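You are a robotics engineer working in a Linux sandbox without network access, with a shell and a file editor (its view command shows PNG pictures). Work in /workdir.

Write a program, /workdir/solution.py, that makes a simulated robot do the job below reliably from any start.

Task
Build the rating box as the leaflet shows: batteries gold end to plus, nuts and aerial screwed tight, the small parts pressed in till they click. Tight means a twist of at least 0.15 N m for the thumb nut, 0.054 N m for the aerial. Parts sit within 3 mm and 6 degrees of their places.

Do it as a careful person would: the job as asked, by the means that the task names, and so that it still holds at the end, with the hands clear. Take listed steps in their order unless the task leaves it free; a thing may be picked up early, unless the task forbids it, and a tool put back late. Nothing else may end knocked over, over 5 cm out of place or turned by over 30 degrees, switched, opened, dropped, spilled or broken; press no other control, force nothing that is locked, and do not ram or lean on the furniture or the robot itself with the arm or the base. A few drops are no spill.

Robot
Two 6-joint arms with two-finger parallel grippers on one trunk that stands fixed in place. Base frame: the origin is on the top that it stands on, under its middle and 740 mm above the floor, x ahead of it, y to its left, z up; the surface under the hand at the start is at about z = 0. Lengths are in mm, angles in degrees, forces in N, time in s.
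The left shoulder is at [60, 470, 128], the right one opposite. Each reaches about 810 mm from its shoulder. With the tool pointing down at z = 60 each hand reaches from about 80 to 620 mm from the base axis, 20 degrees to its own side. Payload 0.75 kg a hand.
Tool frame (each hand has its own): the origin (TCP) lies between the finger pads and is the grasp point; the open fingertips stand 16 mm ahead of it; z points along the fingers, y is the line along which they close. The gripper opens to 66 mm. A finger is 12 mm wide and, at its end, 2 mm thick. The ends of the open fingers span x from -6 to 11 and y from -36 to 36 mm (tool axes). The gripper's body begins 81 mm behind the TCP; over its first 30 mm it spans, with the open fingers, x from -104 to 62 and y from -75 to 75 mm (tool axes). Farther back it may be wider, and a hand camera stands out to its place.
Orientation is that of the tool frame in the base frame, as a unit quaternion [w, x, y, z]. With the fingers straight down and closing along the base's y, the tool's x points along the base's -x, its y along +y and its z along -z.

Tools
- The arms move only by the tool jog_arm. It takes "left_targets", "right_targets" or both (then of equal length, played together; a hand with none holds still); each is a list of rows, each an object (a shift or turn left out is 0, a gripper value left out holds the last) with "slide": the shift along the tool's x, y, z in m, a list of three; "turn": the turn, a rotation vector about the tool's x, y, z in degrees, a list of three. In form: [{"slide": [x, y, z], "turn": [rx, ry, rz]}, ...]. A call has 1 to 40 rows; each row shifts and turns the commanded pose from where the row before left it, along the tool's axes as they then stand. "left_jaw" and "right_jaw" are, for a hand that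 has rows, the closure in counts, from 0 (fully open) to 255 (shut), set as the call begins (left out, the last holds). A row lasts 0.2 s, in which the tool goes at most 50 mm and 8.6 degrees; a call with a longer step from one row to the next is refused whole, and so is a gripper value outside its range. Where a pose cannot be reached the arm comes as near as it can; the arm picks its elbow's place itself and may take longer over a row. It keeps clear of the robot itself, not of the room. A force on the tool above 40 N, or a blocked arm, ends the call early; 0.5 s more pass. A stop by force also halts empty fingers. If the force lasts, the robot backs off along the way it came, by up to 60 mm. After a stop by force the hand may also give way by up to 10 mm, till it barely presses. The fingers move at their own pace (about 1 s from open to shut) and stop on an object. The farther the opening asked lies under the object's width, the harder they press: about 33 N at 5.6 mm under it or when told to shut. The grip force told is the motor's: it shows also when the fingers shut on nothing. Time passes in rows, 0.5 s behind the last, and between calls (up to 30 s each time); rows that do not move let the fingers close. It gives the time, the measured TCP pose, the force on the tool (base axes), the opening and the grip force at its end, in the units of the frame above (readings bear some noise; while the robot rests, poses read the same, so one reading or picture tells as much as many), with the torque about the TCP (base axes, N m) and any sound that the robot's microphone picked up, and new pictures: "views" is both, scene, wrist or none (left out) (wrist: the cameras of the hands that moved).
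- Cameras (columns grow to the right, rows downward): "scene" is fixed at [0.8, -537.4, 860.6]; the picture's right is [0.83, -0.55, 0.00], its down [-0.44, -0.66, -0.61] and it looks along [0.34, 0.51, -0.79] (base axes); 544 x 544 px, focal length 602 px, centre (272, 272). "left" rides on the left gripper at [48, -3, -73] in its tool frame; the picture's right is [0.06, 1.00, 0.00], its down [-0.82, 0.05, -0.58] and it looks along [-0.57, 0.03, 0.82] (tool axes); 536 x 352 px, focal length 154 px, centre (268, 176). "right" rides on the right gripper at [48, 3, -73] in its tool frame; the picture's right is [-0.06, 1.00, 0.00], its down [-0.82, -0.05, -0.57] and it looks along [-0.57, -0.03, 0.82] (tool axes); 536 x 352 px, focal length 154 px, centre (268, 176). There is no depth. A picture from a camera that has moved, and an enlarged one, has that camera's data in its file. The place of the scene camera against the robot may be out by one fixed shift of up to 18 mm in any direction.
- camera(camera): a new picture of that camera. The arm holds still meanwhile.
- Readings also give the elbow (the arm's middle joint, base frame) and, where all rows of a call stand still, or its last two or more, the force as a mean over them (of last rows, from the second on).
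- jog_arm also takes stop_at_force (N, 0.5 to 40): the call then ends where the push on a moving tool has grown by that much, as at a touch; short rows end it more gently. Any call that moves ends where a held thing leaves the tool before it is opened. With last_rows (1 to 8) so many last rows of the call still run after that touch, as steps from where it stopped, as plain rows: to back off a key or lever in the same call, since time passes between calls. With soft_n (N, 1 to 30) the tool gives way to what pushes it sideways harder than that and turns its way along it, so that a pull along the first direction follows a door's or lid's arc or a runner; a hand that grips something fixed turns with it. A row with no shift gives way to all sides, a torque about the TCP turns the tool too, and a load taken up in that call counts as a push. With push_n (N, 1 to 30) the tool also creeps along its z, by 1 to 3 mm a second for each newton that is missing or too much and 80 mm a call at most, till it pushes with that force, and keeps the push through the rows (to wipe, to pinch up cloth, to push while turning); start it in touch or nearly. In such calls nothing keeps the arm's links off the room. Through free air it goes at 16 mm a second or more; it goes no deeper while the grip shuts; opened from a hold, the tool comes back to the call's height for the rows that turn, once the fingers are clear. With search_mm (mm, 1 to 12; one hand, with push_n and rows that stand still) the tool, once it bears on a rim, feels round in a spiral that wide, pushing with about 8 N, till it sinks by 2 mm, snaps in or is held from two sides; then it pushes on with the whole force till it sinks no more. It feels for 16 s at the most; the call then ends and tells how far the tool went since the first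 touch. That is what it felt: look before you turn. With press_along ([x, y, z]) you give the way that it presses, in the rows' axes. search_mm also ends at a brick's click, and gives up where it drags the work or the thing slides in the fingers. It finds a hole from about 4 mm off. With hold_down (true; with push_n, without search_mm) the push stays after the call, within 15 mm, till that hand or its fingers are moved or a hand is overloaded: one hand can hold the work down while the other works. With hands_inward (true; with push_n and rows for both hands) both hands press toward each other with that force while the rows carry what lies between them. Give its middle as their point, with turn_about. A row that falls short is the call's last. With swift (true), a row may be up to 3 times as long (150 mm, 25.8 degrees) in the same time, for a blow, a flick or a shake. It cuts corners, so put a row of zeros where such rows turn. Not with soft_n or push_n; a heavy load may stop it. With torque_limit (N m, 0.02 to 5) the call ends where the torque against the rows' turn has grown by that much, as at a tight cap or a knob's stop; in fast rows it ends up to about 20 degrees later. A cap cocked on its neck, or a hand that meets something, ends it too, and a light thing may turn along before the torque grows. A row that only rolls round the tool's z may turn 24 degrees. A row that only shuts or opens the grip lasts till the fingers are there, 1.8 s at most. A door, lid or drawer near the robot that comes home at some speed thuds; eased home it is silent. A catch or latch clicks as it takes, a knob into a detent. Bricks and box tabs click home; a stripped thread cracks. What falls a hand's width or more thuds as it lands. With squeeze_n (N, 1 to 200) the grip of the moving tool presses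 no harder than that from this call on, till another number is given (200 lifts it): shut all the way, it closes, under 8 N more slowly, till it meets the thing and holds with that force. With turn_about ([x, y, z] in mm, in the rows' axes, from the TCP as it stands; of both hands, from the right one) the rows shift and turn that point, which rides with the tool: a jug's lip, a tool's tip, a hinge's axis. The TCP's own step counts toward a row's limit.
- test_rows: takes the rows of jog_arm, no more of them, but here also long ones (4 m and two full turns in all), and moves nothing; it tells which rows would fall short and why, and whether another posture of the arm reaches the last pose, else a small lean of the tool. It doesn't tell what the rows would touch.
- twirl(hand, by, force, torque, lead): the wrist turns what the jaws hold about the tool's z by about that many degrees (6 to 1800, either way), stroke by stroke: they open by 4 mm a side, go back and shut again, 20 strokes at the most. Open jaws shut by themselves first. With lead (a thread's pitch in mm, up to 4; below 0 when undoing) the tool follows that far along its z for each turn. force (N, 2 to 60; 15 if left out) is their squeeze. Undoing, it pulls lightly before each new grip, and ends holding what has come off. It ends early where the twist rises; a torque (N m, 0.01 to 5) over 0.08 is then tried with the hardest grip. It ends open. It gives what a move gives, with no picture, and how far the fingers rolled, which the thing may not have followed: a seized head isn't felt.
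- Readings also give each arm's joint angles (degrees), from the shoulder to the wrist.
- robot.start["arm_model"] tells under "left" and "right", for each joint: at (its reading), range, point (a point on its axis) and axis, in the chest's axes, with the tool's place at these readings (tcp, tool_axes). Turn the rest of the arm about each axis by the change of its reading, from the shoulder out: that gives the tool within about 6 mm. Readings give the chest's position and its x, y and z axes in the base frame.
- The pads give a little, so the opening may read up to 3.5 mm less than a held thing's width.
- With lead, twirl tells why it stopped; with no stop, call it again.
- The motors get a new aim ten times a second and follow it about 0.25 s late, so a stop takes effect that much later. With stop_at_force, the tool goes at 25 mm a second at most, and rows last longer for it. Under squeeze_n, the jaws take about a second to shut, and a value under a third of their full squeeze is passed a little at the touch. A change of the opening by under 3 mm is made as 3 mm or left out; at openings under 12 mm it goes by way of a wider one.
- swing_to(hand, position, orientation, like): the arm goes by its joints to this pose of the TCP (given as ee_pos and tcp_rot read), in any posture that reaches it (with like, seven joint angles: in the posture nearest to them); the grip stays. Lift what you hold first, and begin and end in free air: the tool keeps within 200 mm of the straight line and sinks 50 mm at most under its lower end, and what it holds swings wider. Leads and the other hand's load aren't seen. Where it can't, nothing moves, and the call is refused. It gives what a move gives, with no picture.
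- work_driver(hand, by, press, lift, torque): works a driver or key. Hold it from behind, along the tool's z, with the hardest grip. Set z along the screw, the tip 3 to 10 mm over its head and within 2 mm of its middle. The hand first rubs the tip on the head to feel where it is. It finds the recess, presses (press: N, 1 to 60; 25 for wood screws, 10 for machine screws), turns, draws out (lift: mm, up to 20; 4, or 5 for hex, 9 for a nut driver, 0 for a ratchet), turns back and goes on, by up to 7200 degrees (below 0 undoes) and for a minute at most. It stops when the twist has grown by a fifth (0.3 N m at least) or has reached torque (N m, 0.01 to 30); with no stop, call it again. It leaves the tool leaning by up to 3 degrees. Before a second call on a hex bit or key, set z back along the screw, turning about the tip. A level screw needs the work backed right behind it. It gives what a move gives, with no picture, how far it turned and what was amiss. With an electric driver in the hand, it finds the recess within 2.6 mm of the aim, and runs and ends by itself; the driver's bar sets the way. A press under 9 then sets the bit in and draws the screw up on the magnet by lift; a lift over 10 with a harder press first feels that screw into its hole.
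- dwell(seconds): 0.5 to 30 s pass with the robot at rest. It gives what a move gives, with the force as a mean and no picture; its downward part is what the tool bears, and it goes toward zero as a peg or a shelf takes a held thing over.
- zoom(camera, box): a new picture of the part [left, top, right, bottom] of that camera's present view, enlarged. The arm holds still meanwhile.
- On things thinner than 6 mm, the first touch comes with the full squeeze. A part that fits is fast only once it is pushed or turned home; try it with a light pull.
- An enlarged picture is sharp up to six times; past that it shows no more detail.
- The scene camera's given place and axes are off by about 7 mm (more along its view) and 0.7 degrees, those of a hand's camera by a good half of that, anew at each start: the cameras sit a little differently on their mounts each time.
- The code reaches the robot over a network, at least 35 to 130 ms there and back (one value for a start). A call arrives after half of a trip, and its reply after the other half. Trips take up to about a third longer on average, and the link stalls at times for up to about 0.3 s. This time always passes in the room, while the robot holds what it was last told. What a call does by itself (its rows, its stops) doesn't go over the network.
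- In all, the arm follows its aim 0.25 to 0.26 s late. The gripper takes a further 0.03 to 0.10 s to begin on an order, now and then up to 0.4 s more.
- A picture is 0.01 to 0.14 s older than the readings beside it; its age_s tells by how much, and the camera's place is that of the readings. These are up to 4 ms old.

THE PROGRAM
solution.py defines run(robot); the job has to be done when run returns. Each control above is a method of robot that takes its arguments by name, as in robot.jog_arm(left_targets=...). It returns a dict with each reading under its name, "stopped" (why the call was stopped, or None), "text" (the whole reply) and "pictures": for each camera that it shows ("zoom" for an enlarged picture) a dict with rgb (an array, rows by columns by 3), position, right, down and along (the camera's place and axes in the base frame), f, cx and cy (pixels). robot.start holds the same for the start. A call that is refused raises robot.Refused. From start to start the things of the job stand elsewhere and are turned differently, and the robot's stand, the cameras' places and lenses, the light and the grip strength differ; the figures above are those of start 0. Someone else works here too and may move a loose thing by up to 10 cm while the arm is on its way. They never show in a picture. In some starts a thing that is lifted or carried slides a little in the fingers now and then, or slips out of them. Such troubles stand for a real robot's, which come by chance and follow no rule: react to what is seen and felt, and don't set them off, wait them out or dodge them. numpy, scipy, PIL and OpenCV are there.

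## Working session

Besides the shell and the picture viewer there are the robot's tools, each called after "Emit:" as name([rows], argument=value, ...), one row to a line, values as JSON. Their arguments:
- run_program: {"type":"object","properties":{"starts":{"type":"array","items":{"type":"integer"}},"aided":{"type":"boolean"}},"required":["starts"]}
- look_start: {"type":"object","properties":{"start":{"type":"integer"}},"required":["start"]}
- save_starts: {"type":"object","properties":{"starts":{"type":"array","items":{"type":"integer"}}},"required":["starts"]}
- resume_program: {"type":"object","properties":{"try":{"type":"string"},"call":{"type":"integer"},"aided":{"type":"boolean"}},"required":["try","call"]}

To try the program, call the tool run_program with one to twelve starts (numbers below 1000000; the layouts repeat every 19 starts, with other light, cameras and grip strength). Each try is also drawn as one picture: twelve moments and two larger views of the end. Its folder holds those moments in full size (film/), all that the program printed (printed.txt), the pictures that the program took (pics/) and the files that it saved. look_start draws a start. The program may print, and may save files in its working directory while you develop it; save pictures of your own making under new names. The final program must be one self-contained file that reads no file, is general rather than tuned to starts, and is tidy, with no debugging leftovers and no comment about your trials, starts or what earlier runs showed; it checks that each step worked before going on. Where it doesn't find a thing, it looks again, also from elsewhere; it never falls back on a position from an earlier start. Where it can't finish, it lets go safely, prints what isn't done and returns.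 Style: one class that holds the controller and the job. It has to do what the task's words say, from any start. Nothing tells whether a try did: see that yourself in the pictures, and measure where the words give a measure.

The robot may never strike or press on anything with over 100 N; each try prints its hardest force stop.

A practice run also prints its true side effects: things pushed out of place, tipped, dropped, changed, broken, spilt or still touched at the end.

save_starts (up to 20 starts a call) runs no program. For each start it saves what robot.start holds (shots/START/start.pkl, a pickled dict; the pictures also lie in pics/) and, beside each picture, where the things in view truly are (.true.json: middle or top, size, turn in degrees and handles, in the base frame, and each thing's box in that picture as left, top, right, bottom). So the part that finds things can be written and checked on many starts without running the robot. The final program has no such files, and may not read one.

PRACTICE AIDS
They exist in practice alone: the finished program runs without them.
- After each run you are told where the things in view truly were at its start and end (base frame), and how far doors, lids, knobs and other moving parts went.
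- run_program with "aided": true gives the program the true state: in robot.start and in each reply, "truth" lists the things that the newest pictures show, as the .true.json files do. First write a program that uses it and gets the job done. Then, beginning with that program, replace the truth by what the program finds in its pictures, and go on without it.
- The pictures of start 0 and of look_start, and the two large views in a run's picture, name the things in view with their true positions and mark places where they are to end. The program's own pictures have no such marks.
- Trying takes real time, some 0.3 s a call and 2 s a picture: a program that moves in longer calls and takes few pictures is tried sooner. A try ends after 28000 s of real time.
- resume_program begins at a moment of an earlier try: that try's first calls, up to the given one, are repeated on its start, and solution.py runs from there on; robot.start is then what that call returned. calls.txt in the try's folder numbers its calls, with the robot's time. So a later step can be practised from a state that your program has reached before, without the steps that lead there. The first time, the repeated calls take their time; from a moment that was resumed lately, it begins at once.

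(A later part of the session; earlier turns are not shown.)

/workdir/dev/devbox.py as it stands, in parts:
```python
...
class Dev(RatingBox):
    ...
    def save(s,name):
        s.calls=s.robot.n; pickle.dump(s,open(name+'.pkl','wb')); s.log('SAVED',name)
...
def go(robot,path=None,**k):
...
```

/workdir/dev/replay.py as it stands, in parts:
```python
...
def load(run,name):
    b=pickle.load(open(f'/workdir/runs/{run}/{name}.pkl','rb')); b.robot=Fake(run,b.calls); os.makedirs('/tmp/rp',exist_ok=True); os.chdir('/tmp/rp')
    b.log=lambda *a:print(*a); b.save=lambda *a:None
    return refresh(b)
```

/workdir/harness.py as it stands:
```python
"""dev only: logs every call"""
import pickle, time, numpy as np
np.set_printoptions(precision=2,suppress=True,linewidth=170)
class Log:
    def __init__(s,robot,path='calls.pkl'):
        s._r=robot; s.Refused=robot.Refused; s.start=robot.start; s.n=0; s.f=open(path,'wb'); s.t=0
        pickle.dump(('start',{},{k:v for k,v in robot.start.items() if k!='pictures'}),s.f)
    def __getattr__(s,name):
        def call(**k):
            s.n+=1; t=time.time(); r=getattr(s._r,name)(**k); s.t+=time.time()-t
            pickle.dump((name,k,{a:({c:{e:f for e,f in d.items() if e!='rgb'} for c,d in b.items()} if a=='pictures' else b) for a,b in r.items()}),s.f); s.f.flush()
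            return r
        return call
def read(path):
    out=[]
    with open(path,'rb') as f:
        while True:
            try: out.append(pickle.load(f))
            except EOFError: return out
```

View /workdir/runs/069_start92/film.png

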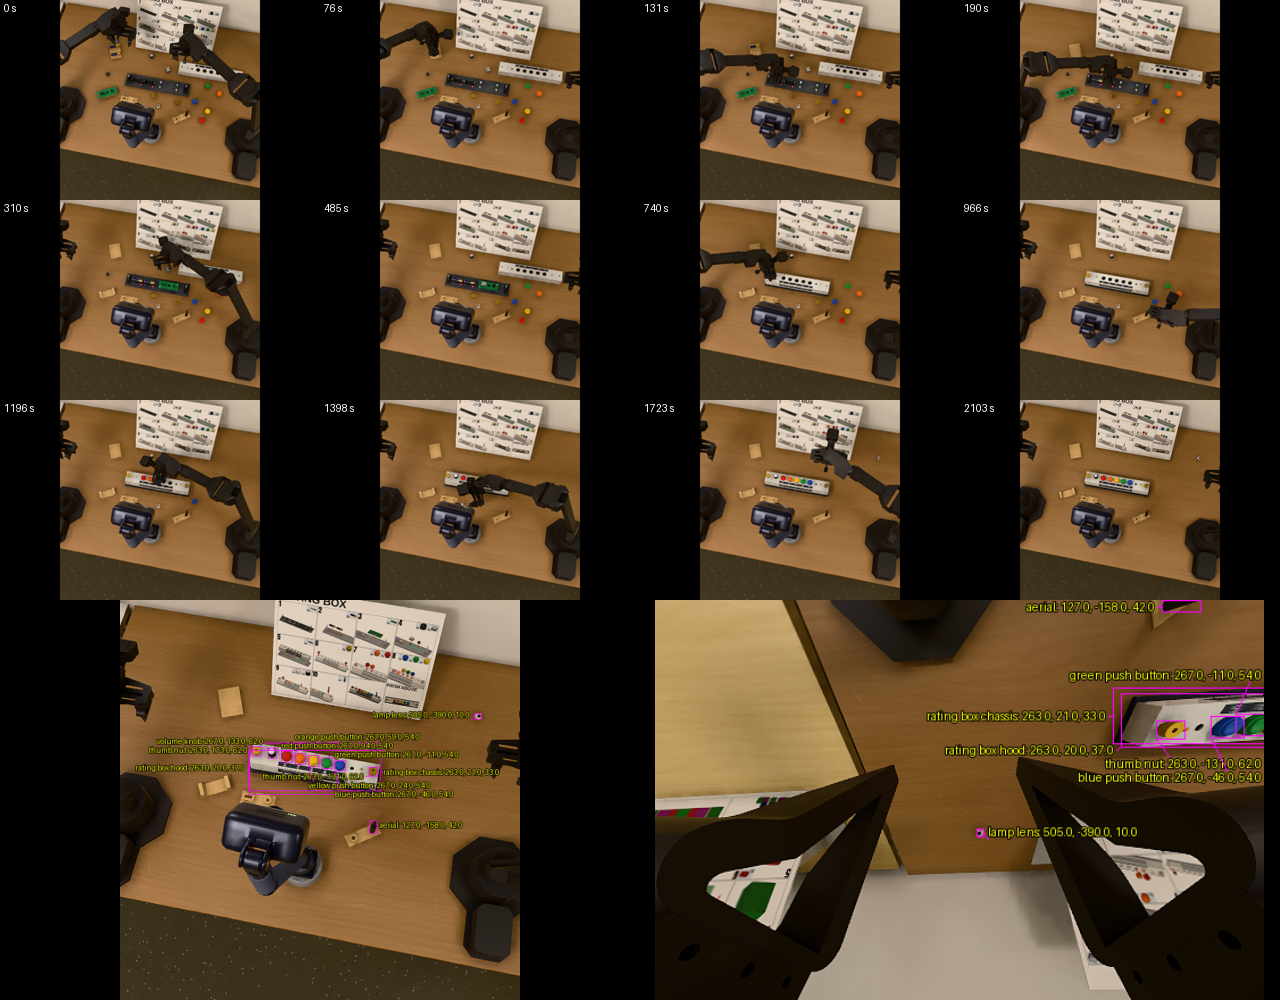

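```bash
cd /workdir
ls runs/069_start92/pics | grep png | tr '\n' ' ' | tail -c 1500; echo; tail -n 230 runs/069_start92/calls.txt | awk '{printf "%s:%s:%s ", $1,$2,substr($4,1,1)}'; sed -n 30,200p dev/devbox.py
```

```text
.png 536_zoom.png 538_zoom.png 546_zoom.png 553_zoom.png 555_zoom.png 558_zoom.png 566_zoom.png 570_zoom.png 579_zoom.png 581_zoom.png 583_zoom.png 592_zoom.png 594_zoom.png 602_zoom.png 605_zoom.png 608_zoom.png 618_zoom.png 620_zoom.png 631_zoom.png 633_zoom.png 636_zoom.png 647_zoom.png 650_zoom.png 653_zoom.png 656_zoom.png 660_zoom.png 662_zoom.png 665_zoom.png 675_zoom.png 678_zoom.png 681_zoom.png 684_zoom.png 688_zoom.png 691_zoom.png 700_zoom.png 702_zoom.png 706_zoom.png 709_zoom.png 715_zoom.png 717_zoom.png 721_zoom.png 724_zoom.png 728_zoom.png 730_zoom.png 734_zoom.png 737_zoom.png 748_zoom.png 750_zoom.png 755_zoom.png 765_zoom.png 767_zoom.png 769_zoom.png 771_zoom.png 773_zoom.png 775_zoom.png 778_zoom.png 780_zoom.png 782_zoom.png 784_zoom.png 786_zoom.png 788_zoom.png 790_zoom.png 792_zoom.png 794_zoom.png 796_zoom.png 799_zoom.png 801_zoom.png 803_zoom.png 805_zoom.png 807_zoom.png 809_zoom.png 812_zoom.png 814_zoom.png 816_zoom.png 818_zoom.png 820_zoom.png 822_zoom.png 825_zoom.png 828_zoom.png 830_zoom.png 832_zoom.png 835_zoom.png 837_zoom.png 839_zoom.png 841_zoom.png 843_zoom.png 845_zoom.png 847_zoom.png 849_zoom.png 852_zoom.png 854_zoom.png 856_zoom.png 858_zoom.png 860_zoom.png 862_zoom.png 864_zoom.png 866_zoom.png 869_zoom.png 871_zoom.png 873_zoom.png 875_zoom.png 878_zoom.png 881_zoom.png 883_zoom.png 885_zoom.png 888_zoom.png 891_zoom.png 894_zoom.png 896_zoom.png 898_zoom.png 900_zoom.png 902_zoom.png 904_zoom.png 906_zoom.png 908_zoom.png 
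617:1442.9:z 618:1446.2:j 619:1449.4:j 620:1449.5:z 621:1453.1:j 622:1455.9:j 623:1456.0:z 624:1473.5:j 625:1473.7:z 626:1476.6:j 627:1479.4:j 628:1482.2:j 629:1482.3:z 630:1484.3:j 631:1485.7:j 632:1485.8:z 633:1489.2:j 634:1492.4:j 635:1495.8:j 636:1499.2:j 637:1502.7:j 638:1505.9:j 639:1509.3:j 640:1512.2:j 641:1512.3:z 642:1529.8:j 643:1530.0:z 644:1532.9:j 645:1535.5:j 646:1538.3:j 647:1538.5:z 648:1540.6:j 649:1542.0:j 650:1542.1:z 651:1545.5:j 652:1548.7:j 653:1552.1:j 654:1555.0:j 655:1555.1:z 656:1572.6:j 657:1572.7:z 658:1575.8:j 659:1578.5:j 660:1581.1:j 661:1581.2:z 662:1583.4:j 663:1584.8:j 664:1584.9:z 665:1588.2:j 666:1591.4:j 667:1594.2:j 668:1594.3:z 669:1611.5:j 670:1611.6:z 671:1614.4:j 672:1617.2:j 673:1620.0:j 674:1620.2:z 675:1622.3:j 676:1623.7:j 677:1623.8:z 678:1627.2:j 679:1630.6:j 680:1633.8:j 681:1637.2:j 682:1640.4:j 683:1643.8:j 684:1647.3:j 685:1650.7:j 686:1653.5:j 687:1653.7:z 688:1671.2:j 689:1671.3:z 690:1673.3:j 691:1674.7:j 692:1676.0:j 693:1680.8:j 694:1680.9:z 695:1684.3:j 696:1687.9:j 697:1690.5:j 698:1691.9:j 699:1693.2:j 700:1695.0:j 701:1696.0:j 702:1697.6:j 703:1699.9:j 704:1700.1:z 705:1702.2:j 706:1702.3:z 707:1704.7:j 708:1705.0:z 709:1710.4:j 710:1710.5:z 711:1714.0:j 712:1714.2:z 713:1719.3:j 714:1719.4:z 715:1722.8:j 716:1722.9:z 717:1725.2:j 718:1725.3:z 719:1734.2:j 720:1734.3:z 721:1737.8:j 722:1737.9:z 723:1745.0:j 724:1745.1:z 725:1748.5:j 726:1748.6:z 727:1753.9:j 728:1754.1:z 729:1762.1:j 730:1762.2:z 731:1766.3:j 732:1766.4:z 733:1769.8:j 734:1769.9:z 735:1779.4:j 736:1782.5:j 737:1782.6:z 738:1786.3:j 739:1786.5:z 740:1790.1:j 741:1790.2:z 742:1800.3:j 743:1800.4:z 744:1803.8:j 745:1803.9:z 746:1805.7:j 747:1805.8:z 748:1821.0:j 749:1821.2:z 750:1828.7:j 751:1828.8:z 752:1836.6:j 753:1836.7:z 754:1839.1:j 755:1839.2:z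 756:1841.5:j 757:1841.6:z 758:1851.3:j 759:1851.4:z 760:1854.6:j 761:1858.9:j 762:1859.1:z 763:1870.0:j 764:1871.7:j 765:1871.8:z 766:1873.4:j 767:1873.5:z 768:1876.9:j 769:1877.1:z 770:1885.1:j 771:1886.8:j 772:1887.0:z 773:1889.1:j 774:1889.2:z 775:1891.6:j 776:1891.7:z 777:1897.7:j 778:1897.8:z 779:1901.4:j 780:1901.5:z 781:1906.9:j 782:1907.0:z 783:1910.5:j 784:1910.6:z 785:1912.8:j 786:1912.9:z 787:1922.6:j 788:1922.8:z 789:1926.0:j 790:1926.1:z 791:1932.5:j 792:1932.7:z 793:1936.4:j 794:1936.5:z 795:1942.0:j 796:1942.2:z 797:1950.7:j 798:1950.8:z 799:1954.7:j 800:1954.8:z 801:1958.2:j 802:1958.4:z 803:1968.6:j 804:1971.7:j 805:1971.8:z 806:1975.4:j 807:1975.5:z 808:1979.2:j 809:1979.4:z 810:1991.6:j 811:1991.7:z 812:1995.5:j 813:1999.5:j 814:1999.6:z 815:2009.6:j 816:2012.5:j 817:2012.6:z 818:2016.0:j 819:2016.2:z 820:2018.0:j 821:2018.1:z 822:2029.6:j 823:2029.7:z 824:2032.9:j 825:2037.2:j 826:2037.4:z 827:2048.3:j 828:2051.6:j 829:2051.7:z 830:2054.1:j 831:2054.2:z 832:2056.4:j 833:2056.5:z 834:2066.3:j 835:2066.4:z 836:2069.2:j 837:2069.4:z 838:2078.5:j 839:2078.6:z 840:2080.2:j 841:2080.3:z 842:2083.7:j 843:2083.8:z 844:2094.8:j 845:2096.6:j 846:2103.0:j     def shoot(s,hand,box=None):
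        reply = s.robot.zoom(camera=hand, box=box) if box else s.robot.camera(camera=hand)
        s.truth=reply.get('truth',()); s.npic+=1
        s.pic=s.develop(hand, next(iter(reply["pictures"].values()))); s.pic.n=s.npic; s.pic.notes=''
        s.draw(s.pic); return s.pic
    def draw(s,pic): os.makedirs('ov',exist_ok=True); overlay(s,pic,text=f'{pic.n} {pic.hand} {pic.notes}').save(f'ov/{pic.n:03d}.jpg',quality=88)
    def match(s,*a): s.lastmatch=r=super().match(*a); return r
    def track(s,pic,thing,*a,**k):
        before=s.against_camera(pic,thing)[0]; before=inverse(pic.camera)@before; s.lastshare=None
        r=super().track(pic,thing,*a,**k)
        if r is not None:
            after=s.against_camera(pic,thing)[0]; d=twist_of(inverse(pose(*after[:3,3]))@after@inverse(pic.camera@before)@pose(*after[:3,3]))
            s.log(f' pic{pic.n} {thing.kind} {bool(r)} score {s.lastmatch.score:.2f} share {s.lastmatch.share:.2f} moved',d.round(1))
            pic.notes+=f' {thing.kind}:{int(bool(r))}'; s.draw(pic)
            if s.keep and norm((after-pic.camera)[:3,3])<260:
                os.makedirs('tr',exist_ok=True); pickle.dump((SimpleNamespace(rgb=pic.rgb.astype(np.float16),free=pic.free,focus=pic.focus,centre=pic.centre,camera=pic.camera.copy()),after,thing.parent if isinstance(thing.parent,str) else None),open(f'tr/{pic.n:03d}_{thing.kind}.pkl','wb'))
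        return r
    def check_grip(s,pic,th):
        p=th.pose; super().check_grip(pic,th); d=twist_of(th.pose@inverse(p)); m=carry(th.pose,(0,0,HOLDS[th.kind][0]))-carry(p,(0,0,HOLDS[th.kind][0]))
        if norm(m)>2 or norm(d[3:])>3: s.log('SLID',th.kind,m.round(1),d[3:].round(),'pic',pic.n,'tilt',round(math.degrees(math.acos(min(1,abs(s.where(th)[2,2]))))),'true',[t['tilt'] for t in s.truth if kind_of(t['name'])==th.kind])
    def settle(s,hand,tool,*a,**k):
        n=s.robot.n; r=super().settle(hand,tool,*a,**k); W=s.where(hand)
        s.log(' settle',s.robot.n-n,(W-tool)[:3,3].round(1),turn_of(W@inverse(tool)).round(1)); return r
    cur=None
    def truez(s,th):
        T=[t for t in s.truth if kind_of(t['name'])==th.kind and norm(np.subtract(t['centre'],s.where(th)[:3,3])[:2])<30] if th.pose is not None else []
        return [(t['centre'][2],t['tilt']) for t in T]
    def off(s):
        if not s.cur or len(s.cur)!=3: return ''
        th,base,seat=s.cur
        if th.pose is None or s.root(base).pose is None: return 'lost'
        G=s.where(base)@seat; W=s.where(th); C=s.where(s.chassis)[:3,:3]
        return f'off {(C.T@(W-G)[:3,3]).round(1)} lean {s.offset(th,base,seat)[1]:.1f}'
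    def plan(s,thing,*a,**k):
        t=time.time(); m=super().plan(thing,*a,**k); G=m.goal
        s.log(f'PLAN {thing.kind} {m.hand} cost {m.cost:.1f} final {m.final} from',m.start[:3,3].round(),'to',None if G is None else G[:3,3].round(),f'pitch {math.degrees(math.acos(min(1,-(m.start@m.grip)[2,2]))):.0f} {time.time()-t:.0f}s'); s.move=m; return m
    def clasp(s,hand,thing,*a):
        r=super().clasp(hand,thing,*a); s.log(f'CLASP {thing.kind} {r} open {s.arms[hand].opening} pad',carry(thing.pose,(0,0,HOLDS[thing.kind][0])).round(1)); return r
    drops=hdrops=(); span=(0.2,0.6)
    def weigh(s,pictures,th):
        z=th.pose[2,3]; t0=th.pose[2,2]; r=super().weigh(pictures,th); deg=lambda c:round(math.degrees(math.acos(np.clip(c,-1,1))))
        s.log('WEIGH',f'z {z:.0f} tilt {deg(t0)} ->',middle_of(th.shape,th.pose).round(),deg(th.pose[2,2]),round(r,2)); return r
    def travel(s,hand,tool,**k):
        th=s.arms[hand].load
        if th is None or s.step not in s.drops: return super().travel(hand,tool,**k)
        s.drops=[d for d in s.drops if d!=s.step]; rb=s.robot; key=hand+'_targets'; n=np.random.default_rng(rb.n).integers(2,6)
        class Once:
            def __getattr__(_,a): return getattr(rb,a)
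            def jog_arm(_,**kw):
                s.robot=rb; rows=kw[key]; n=max(2,int(len(rows)*np.random.default_rng(rb.n).uniform(*s.span))-2); rb.jog_arm(**{key:rows[:n]}); r=rb.jog_arm(**{key:rows[n:n+2]+[{}]*3,hand+'_jaw':0}); s.take_in(r); s.lose(th,True); s.setbacks=getattr(s,'setbacks',0)-1
                s.log('DROPPED',th.kind,'from',th.last_pose[:3,3].round()); raise RuntimeError('dropped')
        s.robot=Once(); super().travel(hand,tool,**k)
    def find(s,th):
        n=s.npic
        try: super().find(th)
        finally:
            T=[(t['centre'],t['tilt']) for t in s.robot.camera(camera='scene').get('truth',[])+list(s.truth) if kind_of(t['name'])==th.kind]
            s.log('FOUND',th.kind,None if th.pose is None else (middle_of(th.shape,s.where(th)).round().tolist(),round(math.degrees(math.acos(np.clip(s.where(th)[2,2],-1,1))))),f'pics {n+1}-{s.npic}','true',sorted(set(map(str,T))))
    def sightings(s,pictures,wanted,astray,tries):
        r=super().sightings(pictures,wanted,astray,tries)
        if astray:
            o={}
            for a,k,p in r: o.setdefault((round(math.degrees(math.acos(np.clip(p[2,2],-1,1)))),tuple((middle_of(SHAPES[k],p)/(30,30,20)).round())),(round(float(a),2),middle_of(SHAPES[k],p).round().astype(int).tolist()))
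            s.log('SIGHTED' if tries==1 else 'EXAMINE',[p.n for p in pictures],[(v[0],k[0],v[1]) for k,v in o.items()][:4])
        return r
    def insert(s,hand,thing,base,seat):
        s.cur=thing,base,seat; r=super().insert(hand,thing,base,seat); return r
    def hover(s,hand,thing,base,seat,within,*a):
        super().hover(hand,thing,base,seat,within,*a)
        if within>1 and s.step in s.hdrops:
            s.hdrops=[d for d in s.hdrops if d!=s.step]; g=np.random.default_rng(s.robot.n+int(s.arms[hand].q[0]*10)); far=g.random()<.5
            d=np.append(g.normal(0,7 if far else 1.5,2),g.uniform(0,25) if far else 0); W=s.where(hand)
            if far: s.rise(hand,d[2]+3)
            s.glide(hand,s.line_to(hand,shifted(W,*d)@pose(rz=g.normal(0,2 if far else .3))),pace=8)
            s.lose(thing,True); s.set_jaws(hand,s.arms[hand].opening+8,rest=3); s.setbacks=getattr(s,'setbacks',0)-1
            s.log('DROPPED',thing.kind,'off',d.round()); raise RuntimeError('dropped')
        if within<1: s.log('HOVER',s.off(),'pad',carry(thing.pose,(0,0,HOLDS[thing.kind][0])).round(1),'q',s.arms[hand].q.round(),'truetilt',[t['tilt'] for t in s.truth if kind_of(t['name'])==thing.kind])
    def gauge(s,*a):
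        m=super().gauge(*a); s.log('GAUGE',(s.where(s.chassis)[:3,:3].T@m[0]).round(1),f'lean {m[1]:.0f} pic',s.npic,'true',s.truez(a[1])); return m
    def press(s,hand,force,rows=8,**k):
        r=super().press(hand,force,rows,**k)
        s.log(f'PUSH {force} {"search" if "search_mm" in k else ""}',s.off(),'F',s.arms[hand].force,'open',s.arms[hand].opening,'click' if s.clicked else '',*re.findall(r'since the first touch.*',r['text'])); return r
    def receive(s,taker,thing,grip):
        z=thing.pose[2,3]; s.log('RECEIVE held',thing.pose[:3,3].round(1),'grip z',grip[2,3].round(1)); 
        try: super().receive(taker,thing,grip)
        finally: s.log('RECEIVED',thing.parent,s.lastheld)
    def loosen(s,thing,d,*a):
        if getattr(thing,'cover',0): s.lastheld=thing.pose[:3,3].round(1); s.log(' held',s.lastheld)
        super().loosen(thing,d,*a)
    lastheld=None
    def set_down(s,hand,thing,goal):
        s.cur=None; s.log('SETDOWN',thing.kind,goal[:3,3].round()); super().set_down(hand,thing,goal)
    def let_go(s,hand,thing,*a):
        W=s.where(hand); z=s.where(thing)[2,3]; super().let_go(hand,thing,*a); s.log('LETGO z',round(z,1),'rose',(s.where(hand)-W)[:3,3].round(1))
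    def inspect(s,hand,thing,base,seat):
        r=super().inspect(hand,thing,base,seat); s.log('INSPECT',s.off(),'pic',s.npic,'true',s.truez(thing)); return r
    def look_over(s,th):
        s.log('LOOKOVER'); s.cur=next(x for x in s.begun if x[0] is th); super().look_over(th)
    def roll(s,hand,by,step,opening,**k):
        r=super().roll(hand,by,step,opening,**k); s.felt=getattr(s,'felt',[])+[s.arms[hand].torque[2]]; return r
    def run_down(s,hand,*a):
        s.felt=[]; W=s.where(hand); r=super().run_down(hand,*a); s.log('RUNDOWN',round(r),np.array(s.felt),'from z',W[2,3].round(1),'drift',(s.where(hand)-W)[:3,3].round(1)); return r
    def tighten(s,hand,*a):
        s.felt=[]; W=s.where(hand); r=super().tighten(hand,*a); s.log('TIGHTEN',round(r,3),np.array(s.felt),'from z',W[2,3].round(1),'drift',(s.where(hand)-W)[:3,3].round(1)); return r
    def advance(s,*a):
        try: super().advance(*a)
        except (RuntimeError,s.robot.Refused):
            s.setback(); raise
    def setback(s):
        s.log('SETBACK',traceback.format_exc().strip().split('\n')[-1],[f.name for f in traceback.extract_tb(sys.exc_info()[2]) if 'box.py' in f.filename and 'devbox' not in f.filename][2:]); s.setbacks=getattr(s,'setbacks',0)+1
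        s.save(f'setback{s.robot.n}')
        if s.setbacks>s.patience: raise SystemError('too many setbacks')
    patience=6; stop=99
    def install(s,kind,base,seat):
        i=sum(t.fitted for t in s.things)
        if i>=s.stop: raise SystemError('stop')
        s.step=i; s.cur=None
        if s.skip: s.setbacks=0
        s.log(f'STEP {i} {kind}')
        try: super().install(kind,base,seat)
        except SystemError:
            if not s.skip or kind in('board','hood'): raise
            for h in SIDE: s.leave(h)
            th=[t for t in s.things if t.kind==kind and not t.fitted][0]; th.fitted=True; s.log('SKIPPED',kind)
        s.log('TRUE',tell(s,kind)); s.save(f'done{i}')
    skip=False; step=-1
    def survey(s):
        super().survey(); s.log('SURVEY gains',[round(float(a.red_gain),2) for a in s.arms.values()],'leaflet',len(s.fixtures)>3,'missing',[t.kind for t in s.things if t.pose is None]); s.save('surveyed')
def refresh(b):
    b.fixtures[:3]=[(SHAPES["mast"], pose())] + [(SHAPES["arm base"], pose(*at[:2])) for at in SHOULDER.values()]
    for a in b.arms.values(): vars(a).setdefault('red_gain',1.0)
    for t in b.things:
        t.shape=SHAPES['closed box' if t.kind=='hood' and t.fitted else t.kind]; vars(t).setdefault('attempts',[]); vars(t).setdefault("lay",pose())
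    return b
def resume(robot,path):
    b=pickle.load(open('/workdir/runs/'+path+'.pkl','rb')); b.robot=Log(robot); b.robot.n=b.calls; open('offset','w').write(str(b.calls)); b.setbacks=0
    vars(b).setdefault('rehearsal',None); vars(b).setdefault('box_adrift',False); b.clicked=False
    for a in b.arms.values(): vars(a).setdefault('torque',np.zeros(3))
    for t in b.things:
        vars(t).setdefault("cover",[]); vars(t).setdefault("lay",pose()); vars(t).setdefault("decoys",[]); vars(t).setdefault('last_pose',pose(*vars(t).get('last_place',(300,0,0)))); vars(t).setdefault('fell',False)
    for t in b.things: vars(t).setdefault('seen_from',None)
    if b.board.fitted and b.board.seen_from is None:
        best=min((b.strain(h,shifted(b.where(b.board)@pose(rz=r)@upright_grip('board'),z=30),b.room(),b.body(66)),h,r) for h in SIDE for r in (0,180))
        b.board.seen_from=best[1],b.board.pose@pose(rz=best[2],z=30)@upright_grip('board')
    vars(b).setdefault('begun',[(t,t.parent,t.pose) for t in b.things if t.fitted]); b.begun=[x for x in b.begun if x[0].fitted]
    return refresh(b)
def tell(b,*kinds):
    """true pose of things relative to the true chassis"""
    T=b.robot.camera(camera='scene').get('truth',[])+list(b.truth)
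    T=list({(t['name'],round(t['centre'][0]/9),round(t['centre'][1]/9)):t for t in T[::-1]}.values())
    ch=[t for t in T if 'chassis' in t['name']]
    if not ch: return ''
    C=pose(*ch[-1]['centre'][:2],0,rz=ch[-1]['yaw']); s=f"chassis {ch[-1]['centre'][:2]} {ch[-1]['yaw']}"
    for t in T:
        if kind_of(t['name']) in kinds and abs(carry(inverse(C),t['centre'])[1])<40: s+=f" | {kind_of(t['name'])} {carry(inverse(C),t['centre']).round()} yaw {wrap(t['yaw']-heading(C)):.0f} tilt {t['tilt']}"
    return s
def go(robot,path=None,**k):
    t0=time.time(); c0=time.process_time(); b=resume(robot,path) if path else Dev(Log(robot)); vars(b).update(k)
    try:
        if path:
            if 'setback' in path:
                for h in list(SIDE)[::-1]: b.back_off(h)
            for kind,base,seat in STEPS[sum(t.fitted for t in b.things):]: b.install(kind,getattr(b,base),seat)
            for h in SIDE: b.park(h)
        else: b.run()
    except SystemError: pass
    except Exception: b.log("CRASH",traceback.format_exc()[-700:])
    b.log('END',sum(t.fitted for t in b.things),'fitted, setbacks',getattr(b,'setbacks',0),'pics',b.npic,f'wall {time.time()-t0:.0f} robot {b.robot.t:.0f} cpu {time.process_time()-c0:.0f}'); b.log('FINAL',tell(b,*KINDS[1:]))
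def auto(robot,paths,**k):
    """resume whichever checkpoint has this moment's time"""
    for p in paths:
```

```bash
cd /workdir; cat > dev/raw.py <<'E'
"""montage of a plain run's pictures: RUN cols firstcall lastcall"""
import sys,glob,os,json
from PIL import Image,ImageDraw
run,cols,a,b=sys.argv[1],*map(int,sys.argv[2:5]); sc=float(sys.argv[5]) if len(sys.argv)>5 else .6
calls=[l.split() for l in open(f'/workdir/runs/{run}/calls.txt')]; z=[c for c in calls if c[3]=='zoom']
P=sorted(glob.glob(f'/workdir/runs/{run}/pics/*_zoom.png'),key=lambda f:int(os.path.basename(f).split('_')[0]))
L=[(c,f) for c,f in zip(z,P) if a<=int(c[0])<=b]; w,h=int(536*sc),int(352*sc)
o=Image.new('RGB',(cols*w,-(-len(L)//cols)*h))
for i,(c,f) in enumerate(L):
    d=json.load(open(f[:-3]+'json')); im=Image.open(f).convert('RGB').point(lambda v:255*(v/255)**.75).resize((w,h),Image.LANCZOS)
    ImageDraw.Draw(im).text((2,2),f"{c[0]} {c[1]}s {[round(x) for x in d['position']]}",fill=(255,255,0)); o.paste(im,((i%cols)*w,(i//cols)*h))
o.save('/workdir/v/a.png'); print(len(z),len(P),len(L))
E
python dev/raw.py 069_start92 5 540 712 .55
```

```text
205 205 41
```

View /workdir/v/a.png

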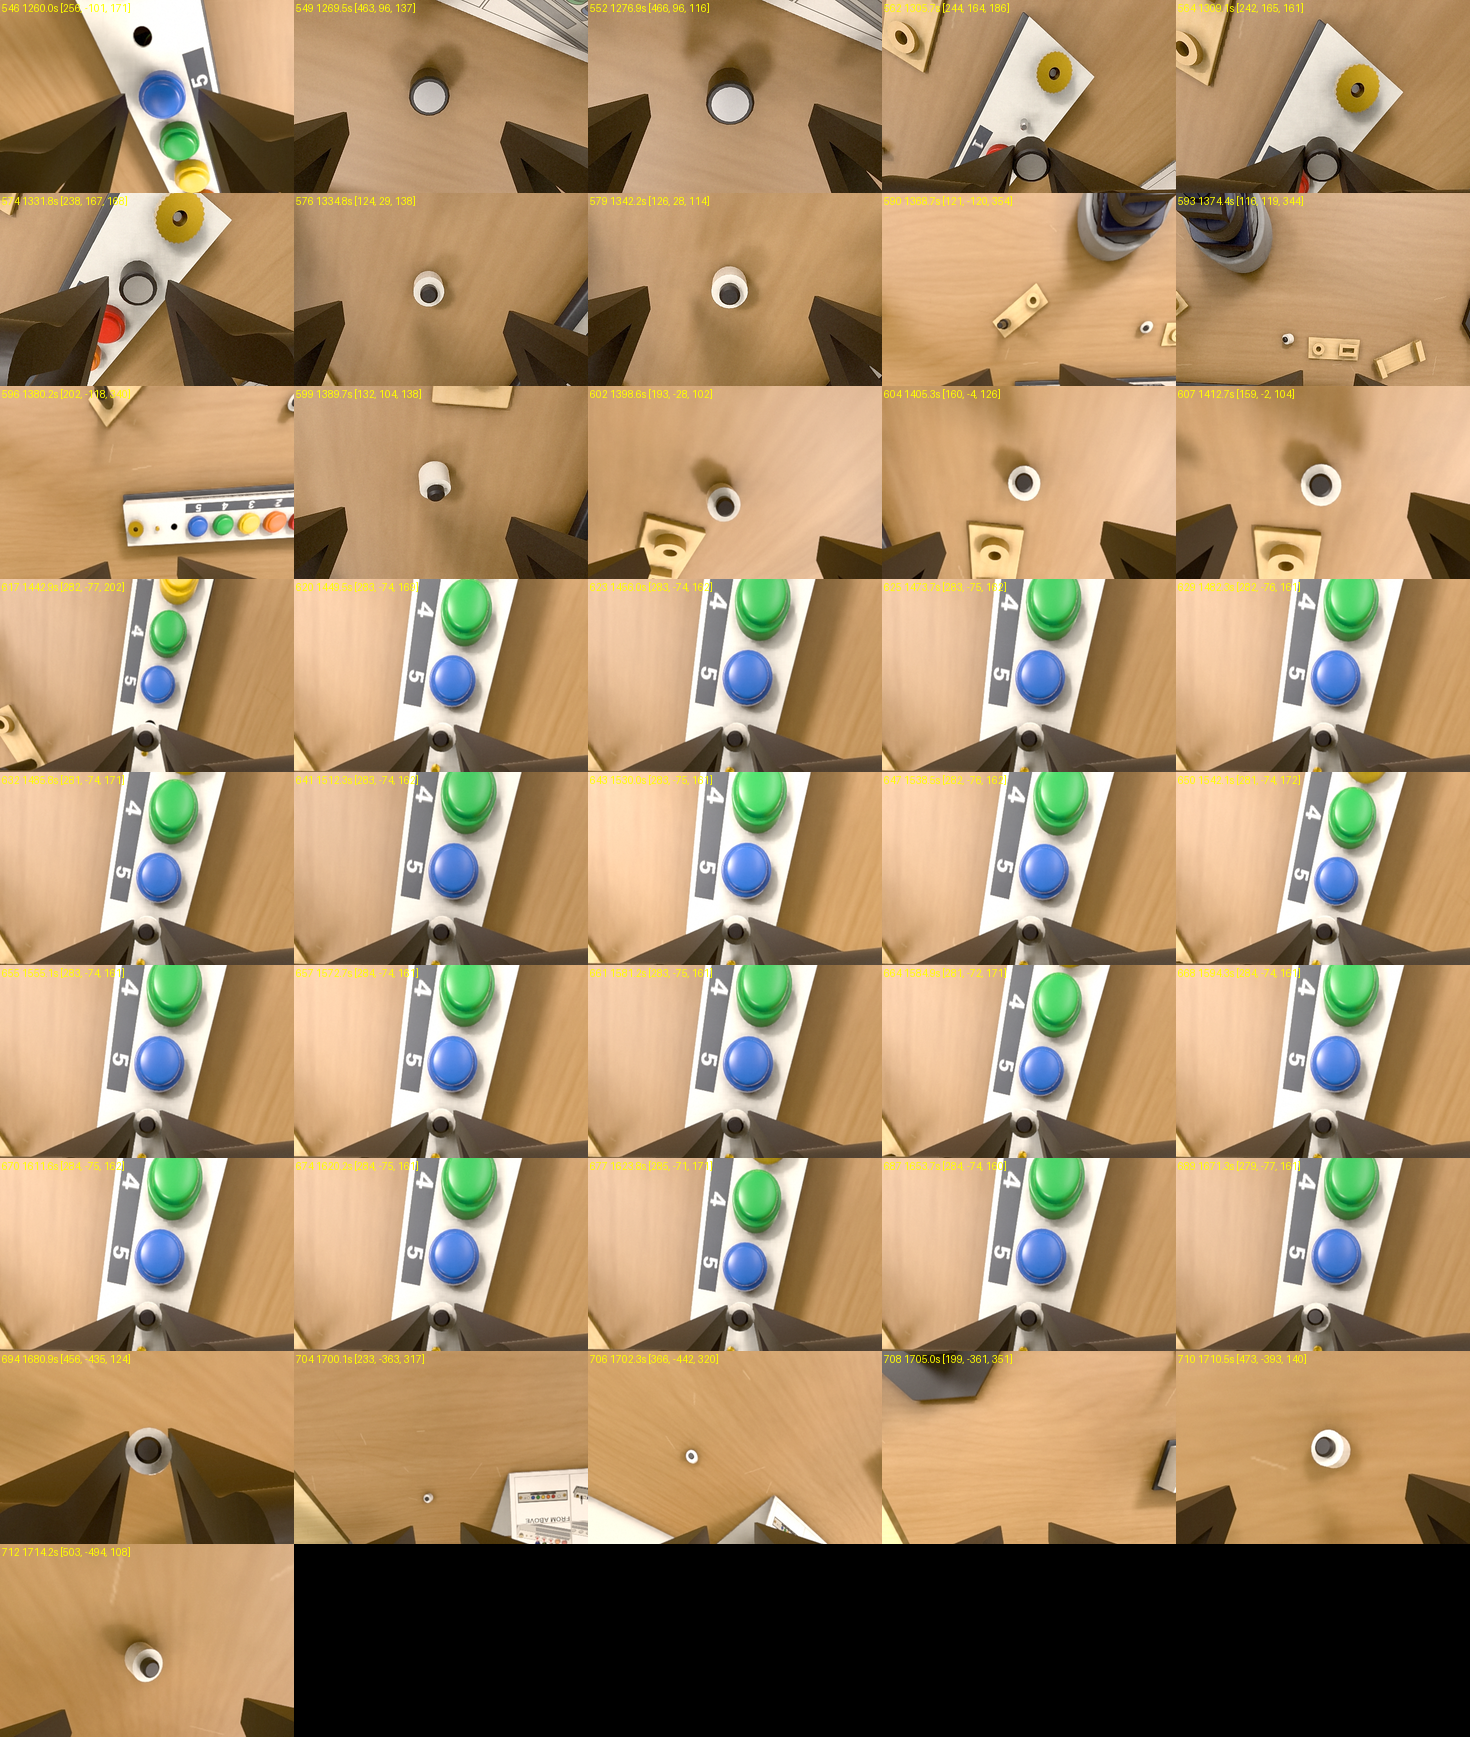

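```bash
cd /workdir; python dev/raw.py 069_start92 7 713 846 .4; grep -n '"lens"' src/*.py | cut -c1-220; sed -n '/^def any_rest/,/^def [a-z]/p;/^def laid_out/,/^def [a-z]/p' src/b_shapes.py
```

```text
205 205 61
src/b_shapes.py:215:    "lens": [drum("pale", 8.05, (5.2, 15.8)), drum("pale", 5.5, (15.8, 20), ""),
src/b_shapes.py:227:              "buzzer": "dark", "nut": "brass", "knob": "dark", "lens": "pale", "aerial": "dark",
src/b_shapes.py:230:ROUND = ("battery", "buzzer", "nut", "knob", "lens", "aerial") + BUTTON_COLOURS
src/b_shapes.py:231:KINDS = ("chassis", "hood", "board", "battery", "battery", "radio", "buzzer", "nut", "nut") + BUTTON_COLOURS + ("knob", "lens", "aerial")
src/b_shapes.py:233:LAID_OUT = {"board": pose(z=18), "battery": pose(z=15, ry=90), "lens": pose(z=20, rx=180),
src/b_shapes.py:238:         "buzzer": (10, (3, 0, 11)), "nut": (12.6, (1, 0, 8)), "knob": (10, (3, 0, 10)), "lens": (12.5, (3, 0, 15)),
src/b_shapes.py:242:           "knob": (11.5, 1), "lens": (5.2, 1), "aerial": (9.3, 3), **{colour: (11, 2) for colour in BUTTON_COLOURS}}
src/b_shapes.py:244:CLICKING = ("battery", "radio", "buzzer", "knob", "lens") + BUTTON_COLOURS
src/b_shapes.py:245:PASSABLE = ("radio", "buzzer", "nut", "knob", "lens") + BUTTON_COLOURS  # from hand to hand
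src/b_shapes.py:327:    rests = laid_out(kind) + [resting(kind, pose(rx=130))] * (kind == "lens")
src/b_shapes.py:341:    turns = [pose(ry=90)] if kind == "battery" else [] if kind == "lens" else [pose(rz=heading(lay))]
src/b_shapes.py:362:         + [("knob", "hood", pose(KNOB_SHAFT, ROW, ROOF + 0.6)), ("lens", "hood", pose(LENS_HOLE, ROW, ROOF - 5.2)),
src/h_handle.py:83:            if thing.kind == "lens" and thing.pose[2, 2] < 0:  # the outline of its dome does not tell how it leans
def laid_out(kind):
    return [LAID_OUT.get(kind, pose())]


def any_rest(kind):
def any_rest(kind):
    """All the ways in which a thing may lie: as it was laid out, or on a side of its hull that is under its middle."""
    if kind in ("chassis", "hood"):
        return [pose()]
    shape = SHAPES[kind]
    volumes = [np.prod(solid.high - solid.low) for solid in shape]
    middle = np.average([(solid.low + solid.high) / 2 for solid in shape], 0, volumes)
    leans = np.radians(np.arange(181))
    rests = laid_out(kind) + [resting(kind, pose(rx=130))] * (kind == "lens")
    for axis in (0, 1) if kind == "radio" else (0,):
        points = np.vstack([corners(solid.low, solid.high) for solid in shape]) - middle
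        heights = (np.outer(np.sin(leans), points[:, axis]) - np.outer(np.cos(leans), points[:, 2])).max(1)
        padded = np.pad(heights, 1, "reflect")
        for lean in np.flatnonzero((heights < padded[:-2]) & (heights <= padded[2:])):
            rest = resting(kind, pose(rx=lean) if axis else pose(ry=lean))
            if all(abs(rest[2, 2] - other[2, 2]) + abs(rest[2, 0] - other[2, 0]) + abs(rest[2, 3] - other[2, 3]) / 30 > 0.15 for other in rests):
                rests.append(rest)
    return rests


def safe_rests(kind, lay):
```

View /workdir/v/a.png

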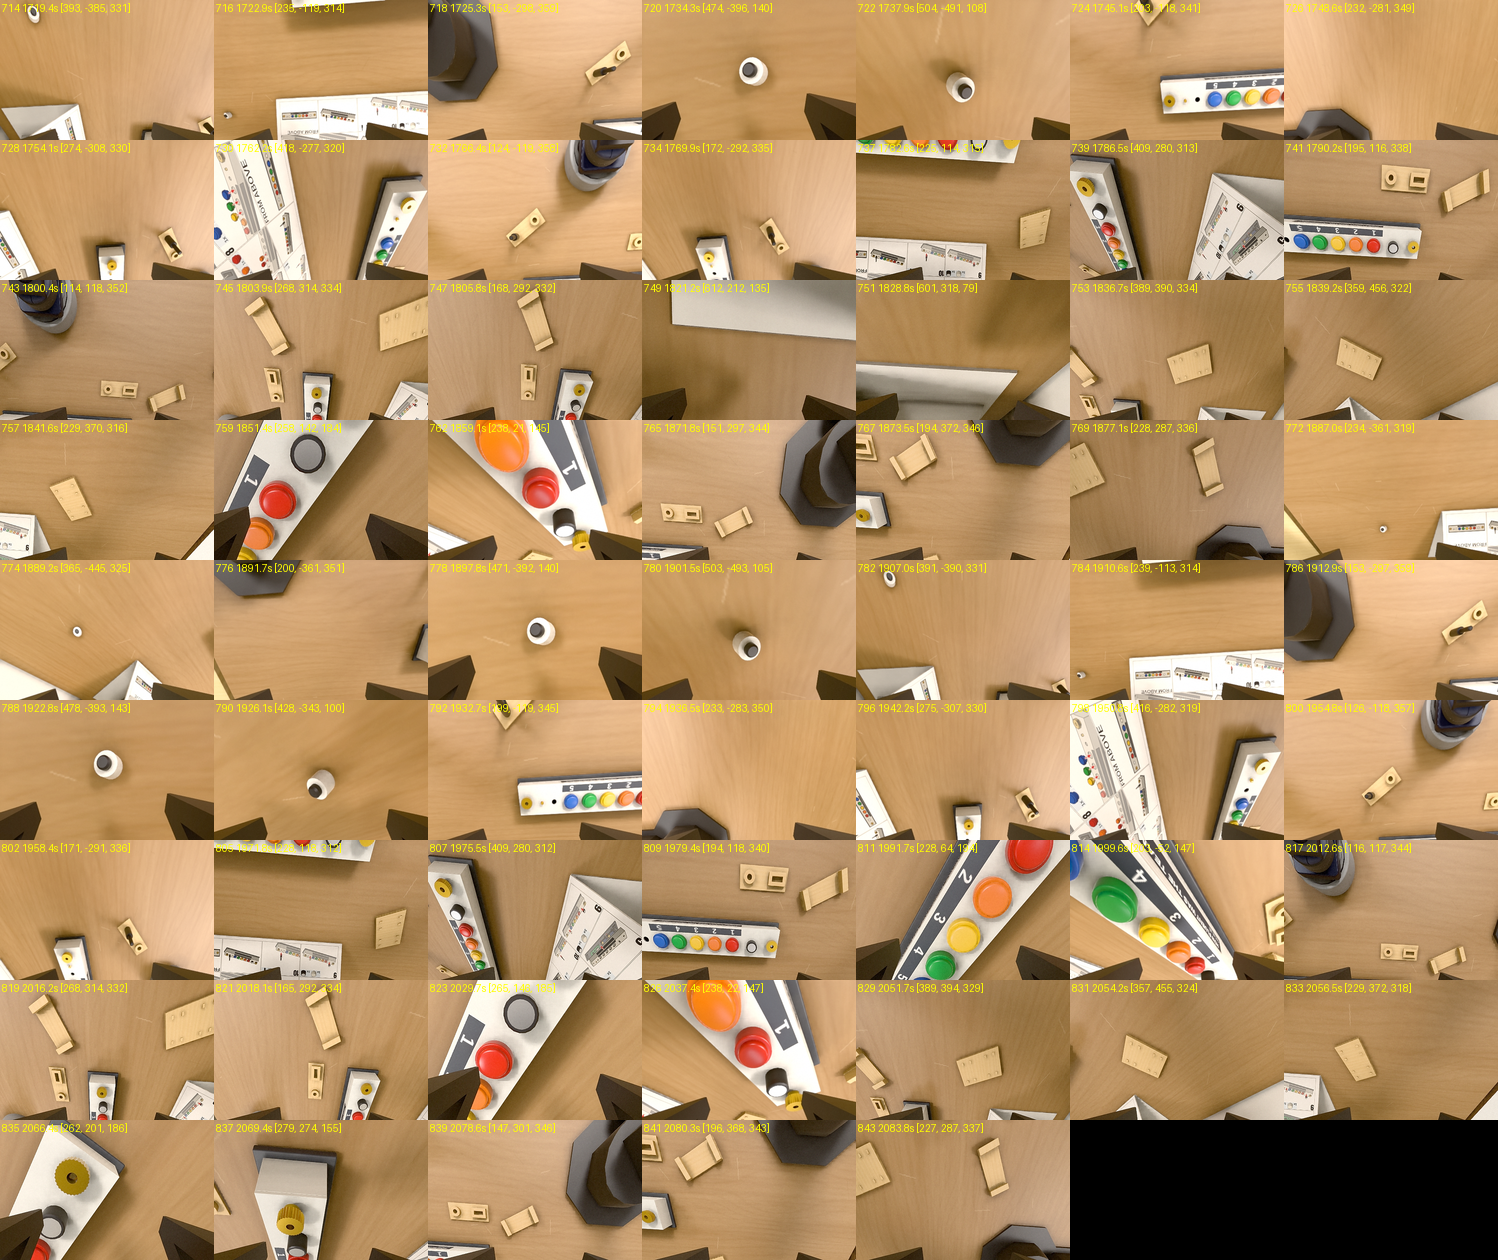

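```bash
cd /workdir; cat > solution.py <<'E'
import sys; sys.path[:0]=['/workdir/dev']
from devbox import *
def run(robot): go(robot, patience=8)
E
sed -n 203,224p src/b_shapes.py; grep -n "TABLE_X\|TABLE_Y" src/*.py | head; sed -n '/^def leaflet_foot/,/^def [a-z]/p' src/c_vision.py; grep -n '"leaflet"\|"mast"\|"arm base"\|LEAFLET' -A1 src/b_shapes.py
```

```text
    "board": [block("green", (-52, 52), (-21, 21), (0, 2), "t"),
              drum("any", 2.6, on(2), "h", (-44, -14)), drum("any", 2.6, on(2), "h", (44, 14)),
              block("dark", about(RADIO_SOCKET, 11.4), (-5.55, 5.55), (2, 7.6), "tb"),
              block("any", about(RADIO_SOCKET, 9.3), (-3.3, 3.3), on(7.6), ""),
              block("dark", about(2, 6), (-6, 6), (2, 3.5), "t"),
              drum("dark", 6.2, (2, 8), "tbv", (BUZZER_SOCKET, 0))],
    "battery": [drum("blue", 7, (-24.9, 9.7)), drum("brass", 7, (9.7, 24.1), "tv")],
    "radio": [block("dark", (-9, 9), (-3, 3), (0, 6), ""), block("blue", (-13, 13), (-11, 11), (6, 8), "tb"),
              block("metal", (-12.15, 12.15), (-10.1, 10.1), (8, 16), "tv")],
    "buzzer": [drum("dark", 3.4, (0, 5.4), "v"), drum("dark", 8.8, (5.4, 15)), drum("pale", 1.7, on(15), "t")],
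    "nut": [drum("brass", 7.1, (0, 7.3), "v"), drum("brass", 10.8, (7.3, 18)), drum("any", 2.8, on(18), "t")],
    "knob": [drum("dark", 10.3, (0, 17.1)), drum("metal", 8.05, (17.1, 18.4), "t")],
    "lens": [drum("pale", 8.05, (5.2, 15.8)), drum("pale", 5.5, (15.8, 20), ""),
             drum("dark", 4.5, (1.4, 5.2), "bv"), drum("dark", 3.3, (0, 1.4), "b")],
    "aerial": [drum("dark", 7.5, (0, 27.4)), drum("dark", 4.1, (27.4, 72), "tv"), drum("dark", 3.0, (72, 75), "t")],
    "mast": [drum("dark", 52, (0, 55)), drum("dark", 35, (55, 900))],
    "arm base": [drum("dark", 120, (0, 70)), drum("dark", 92, (70, 100)), drum("dark", 50, (100, 170))],  # as the arm keeps off it
}
SHAPES["closed box"] = ([block("pale", (-167.2, 167.2), (-28.1, 28.1), (0, ROOF), "tbv"), block("dark", (-172, 172), (-36, 36), (-DECK, 0))]
                        + SHAPES["hood"][1:] + [drum("metal", 3.0, (ROOF, 54.9), "v", (x, 0)) for x in STUDS])
SHAPES.update({colour: [drum(colour, 9.5, (0, 11), "v"), drum(colour, 13.2, (11, 19.3)), drum(colour, 10.5, (19.3, 23.6), "t")]
               for colour in BUTTON_COLOURS})
src/c_vision.py:7:TABLE_X, TABLE_Y = (-70.0, 760.0), (-570.0, 570.0)  # where things are looked for
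src/c_vision.py:232:    cells = np.mgrid[TABLE_X[0]:TABLE_X[1]:step, TABLE_Y[0]:TABLE_Y[1]:step, 0:1].reshape(3, -1).T
def leaflet_foot(covered):
    """The pose of the leaflet's lower edge, from a map with 1 for paper and -1 for bare table; None if there is none."""
    probes = np.mgrid[-28:100:8, -244:245:12].reshape(2, -1).T
    inside = (probes[:, 0] > 0) & (np.abs(probes[:, 1]) < 210)
    weights = np.where(inside, 1 / inside.sum(), -1 / (~inside).sum())
    places = np.mgrid[250:680:6, -400:401:10].reshape(2, -1).T
    yaws = np.arange(-24, 25, 3)
    scores = np.array([covered[cells_of(places[:, None] + probes @ rotation((0, 0, yaw))[:2, :2].T)] @ weights for yaw in yaws])
    yaw, place = np.unravel_index(scores.argmax(), scores.shape)
    return pose(*places[place], rz=yaws[yaw]) if scores.max() > 0.9 else None
183:LEAFLET_LEAN = 60.0
184-KNOB_SHAFT, LENS_HOLE, AERIAL_STUD = -113.3, 98.0, 122.0
--
202:    "leaflet": [block("pale", (0, 297), (-210, 210), (-3, 0))],
203-    "board": [block("green", (-52, 52), (-21, 21), (0, 2), "t"),
--
218:    "mast": [drum("dark", 52, (0, 55)), drum("dark", 35, (55, 900))],
219:    "arm base": [drum("dark", 120, (0, 70)), drum("dark", 92, (70, 100)), drum("dark", 50, (100, 170))],  # as the arm keeps off it
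220-}
```

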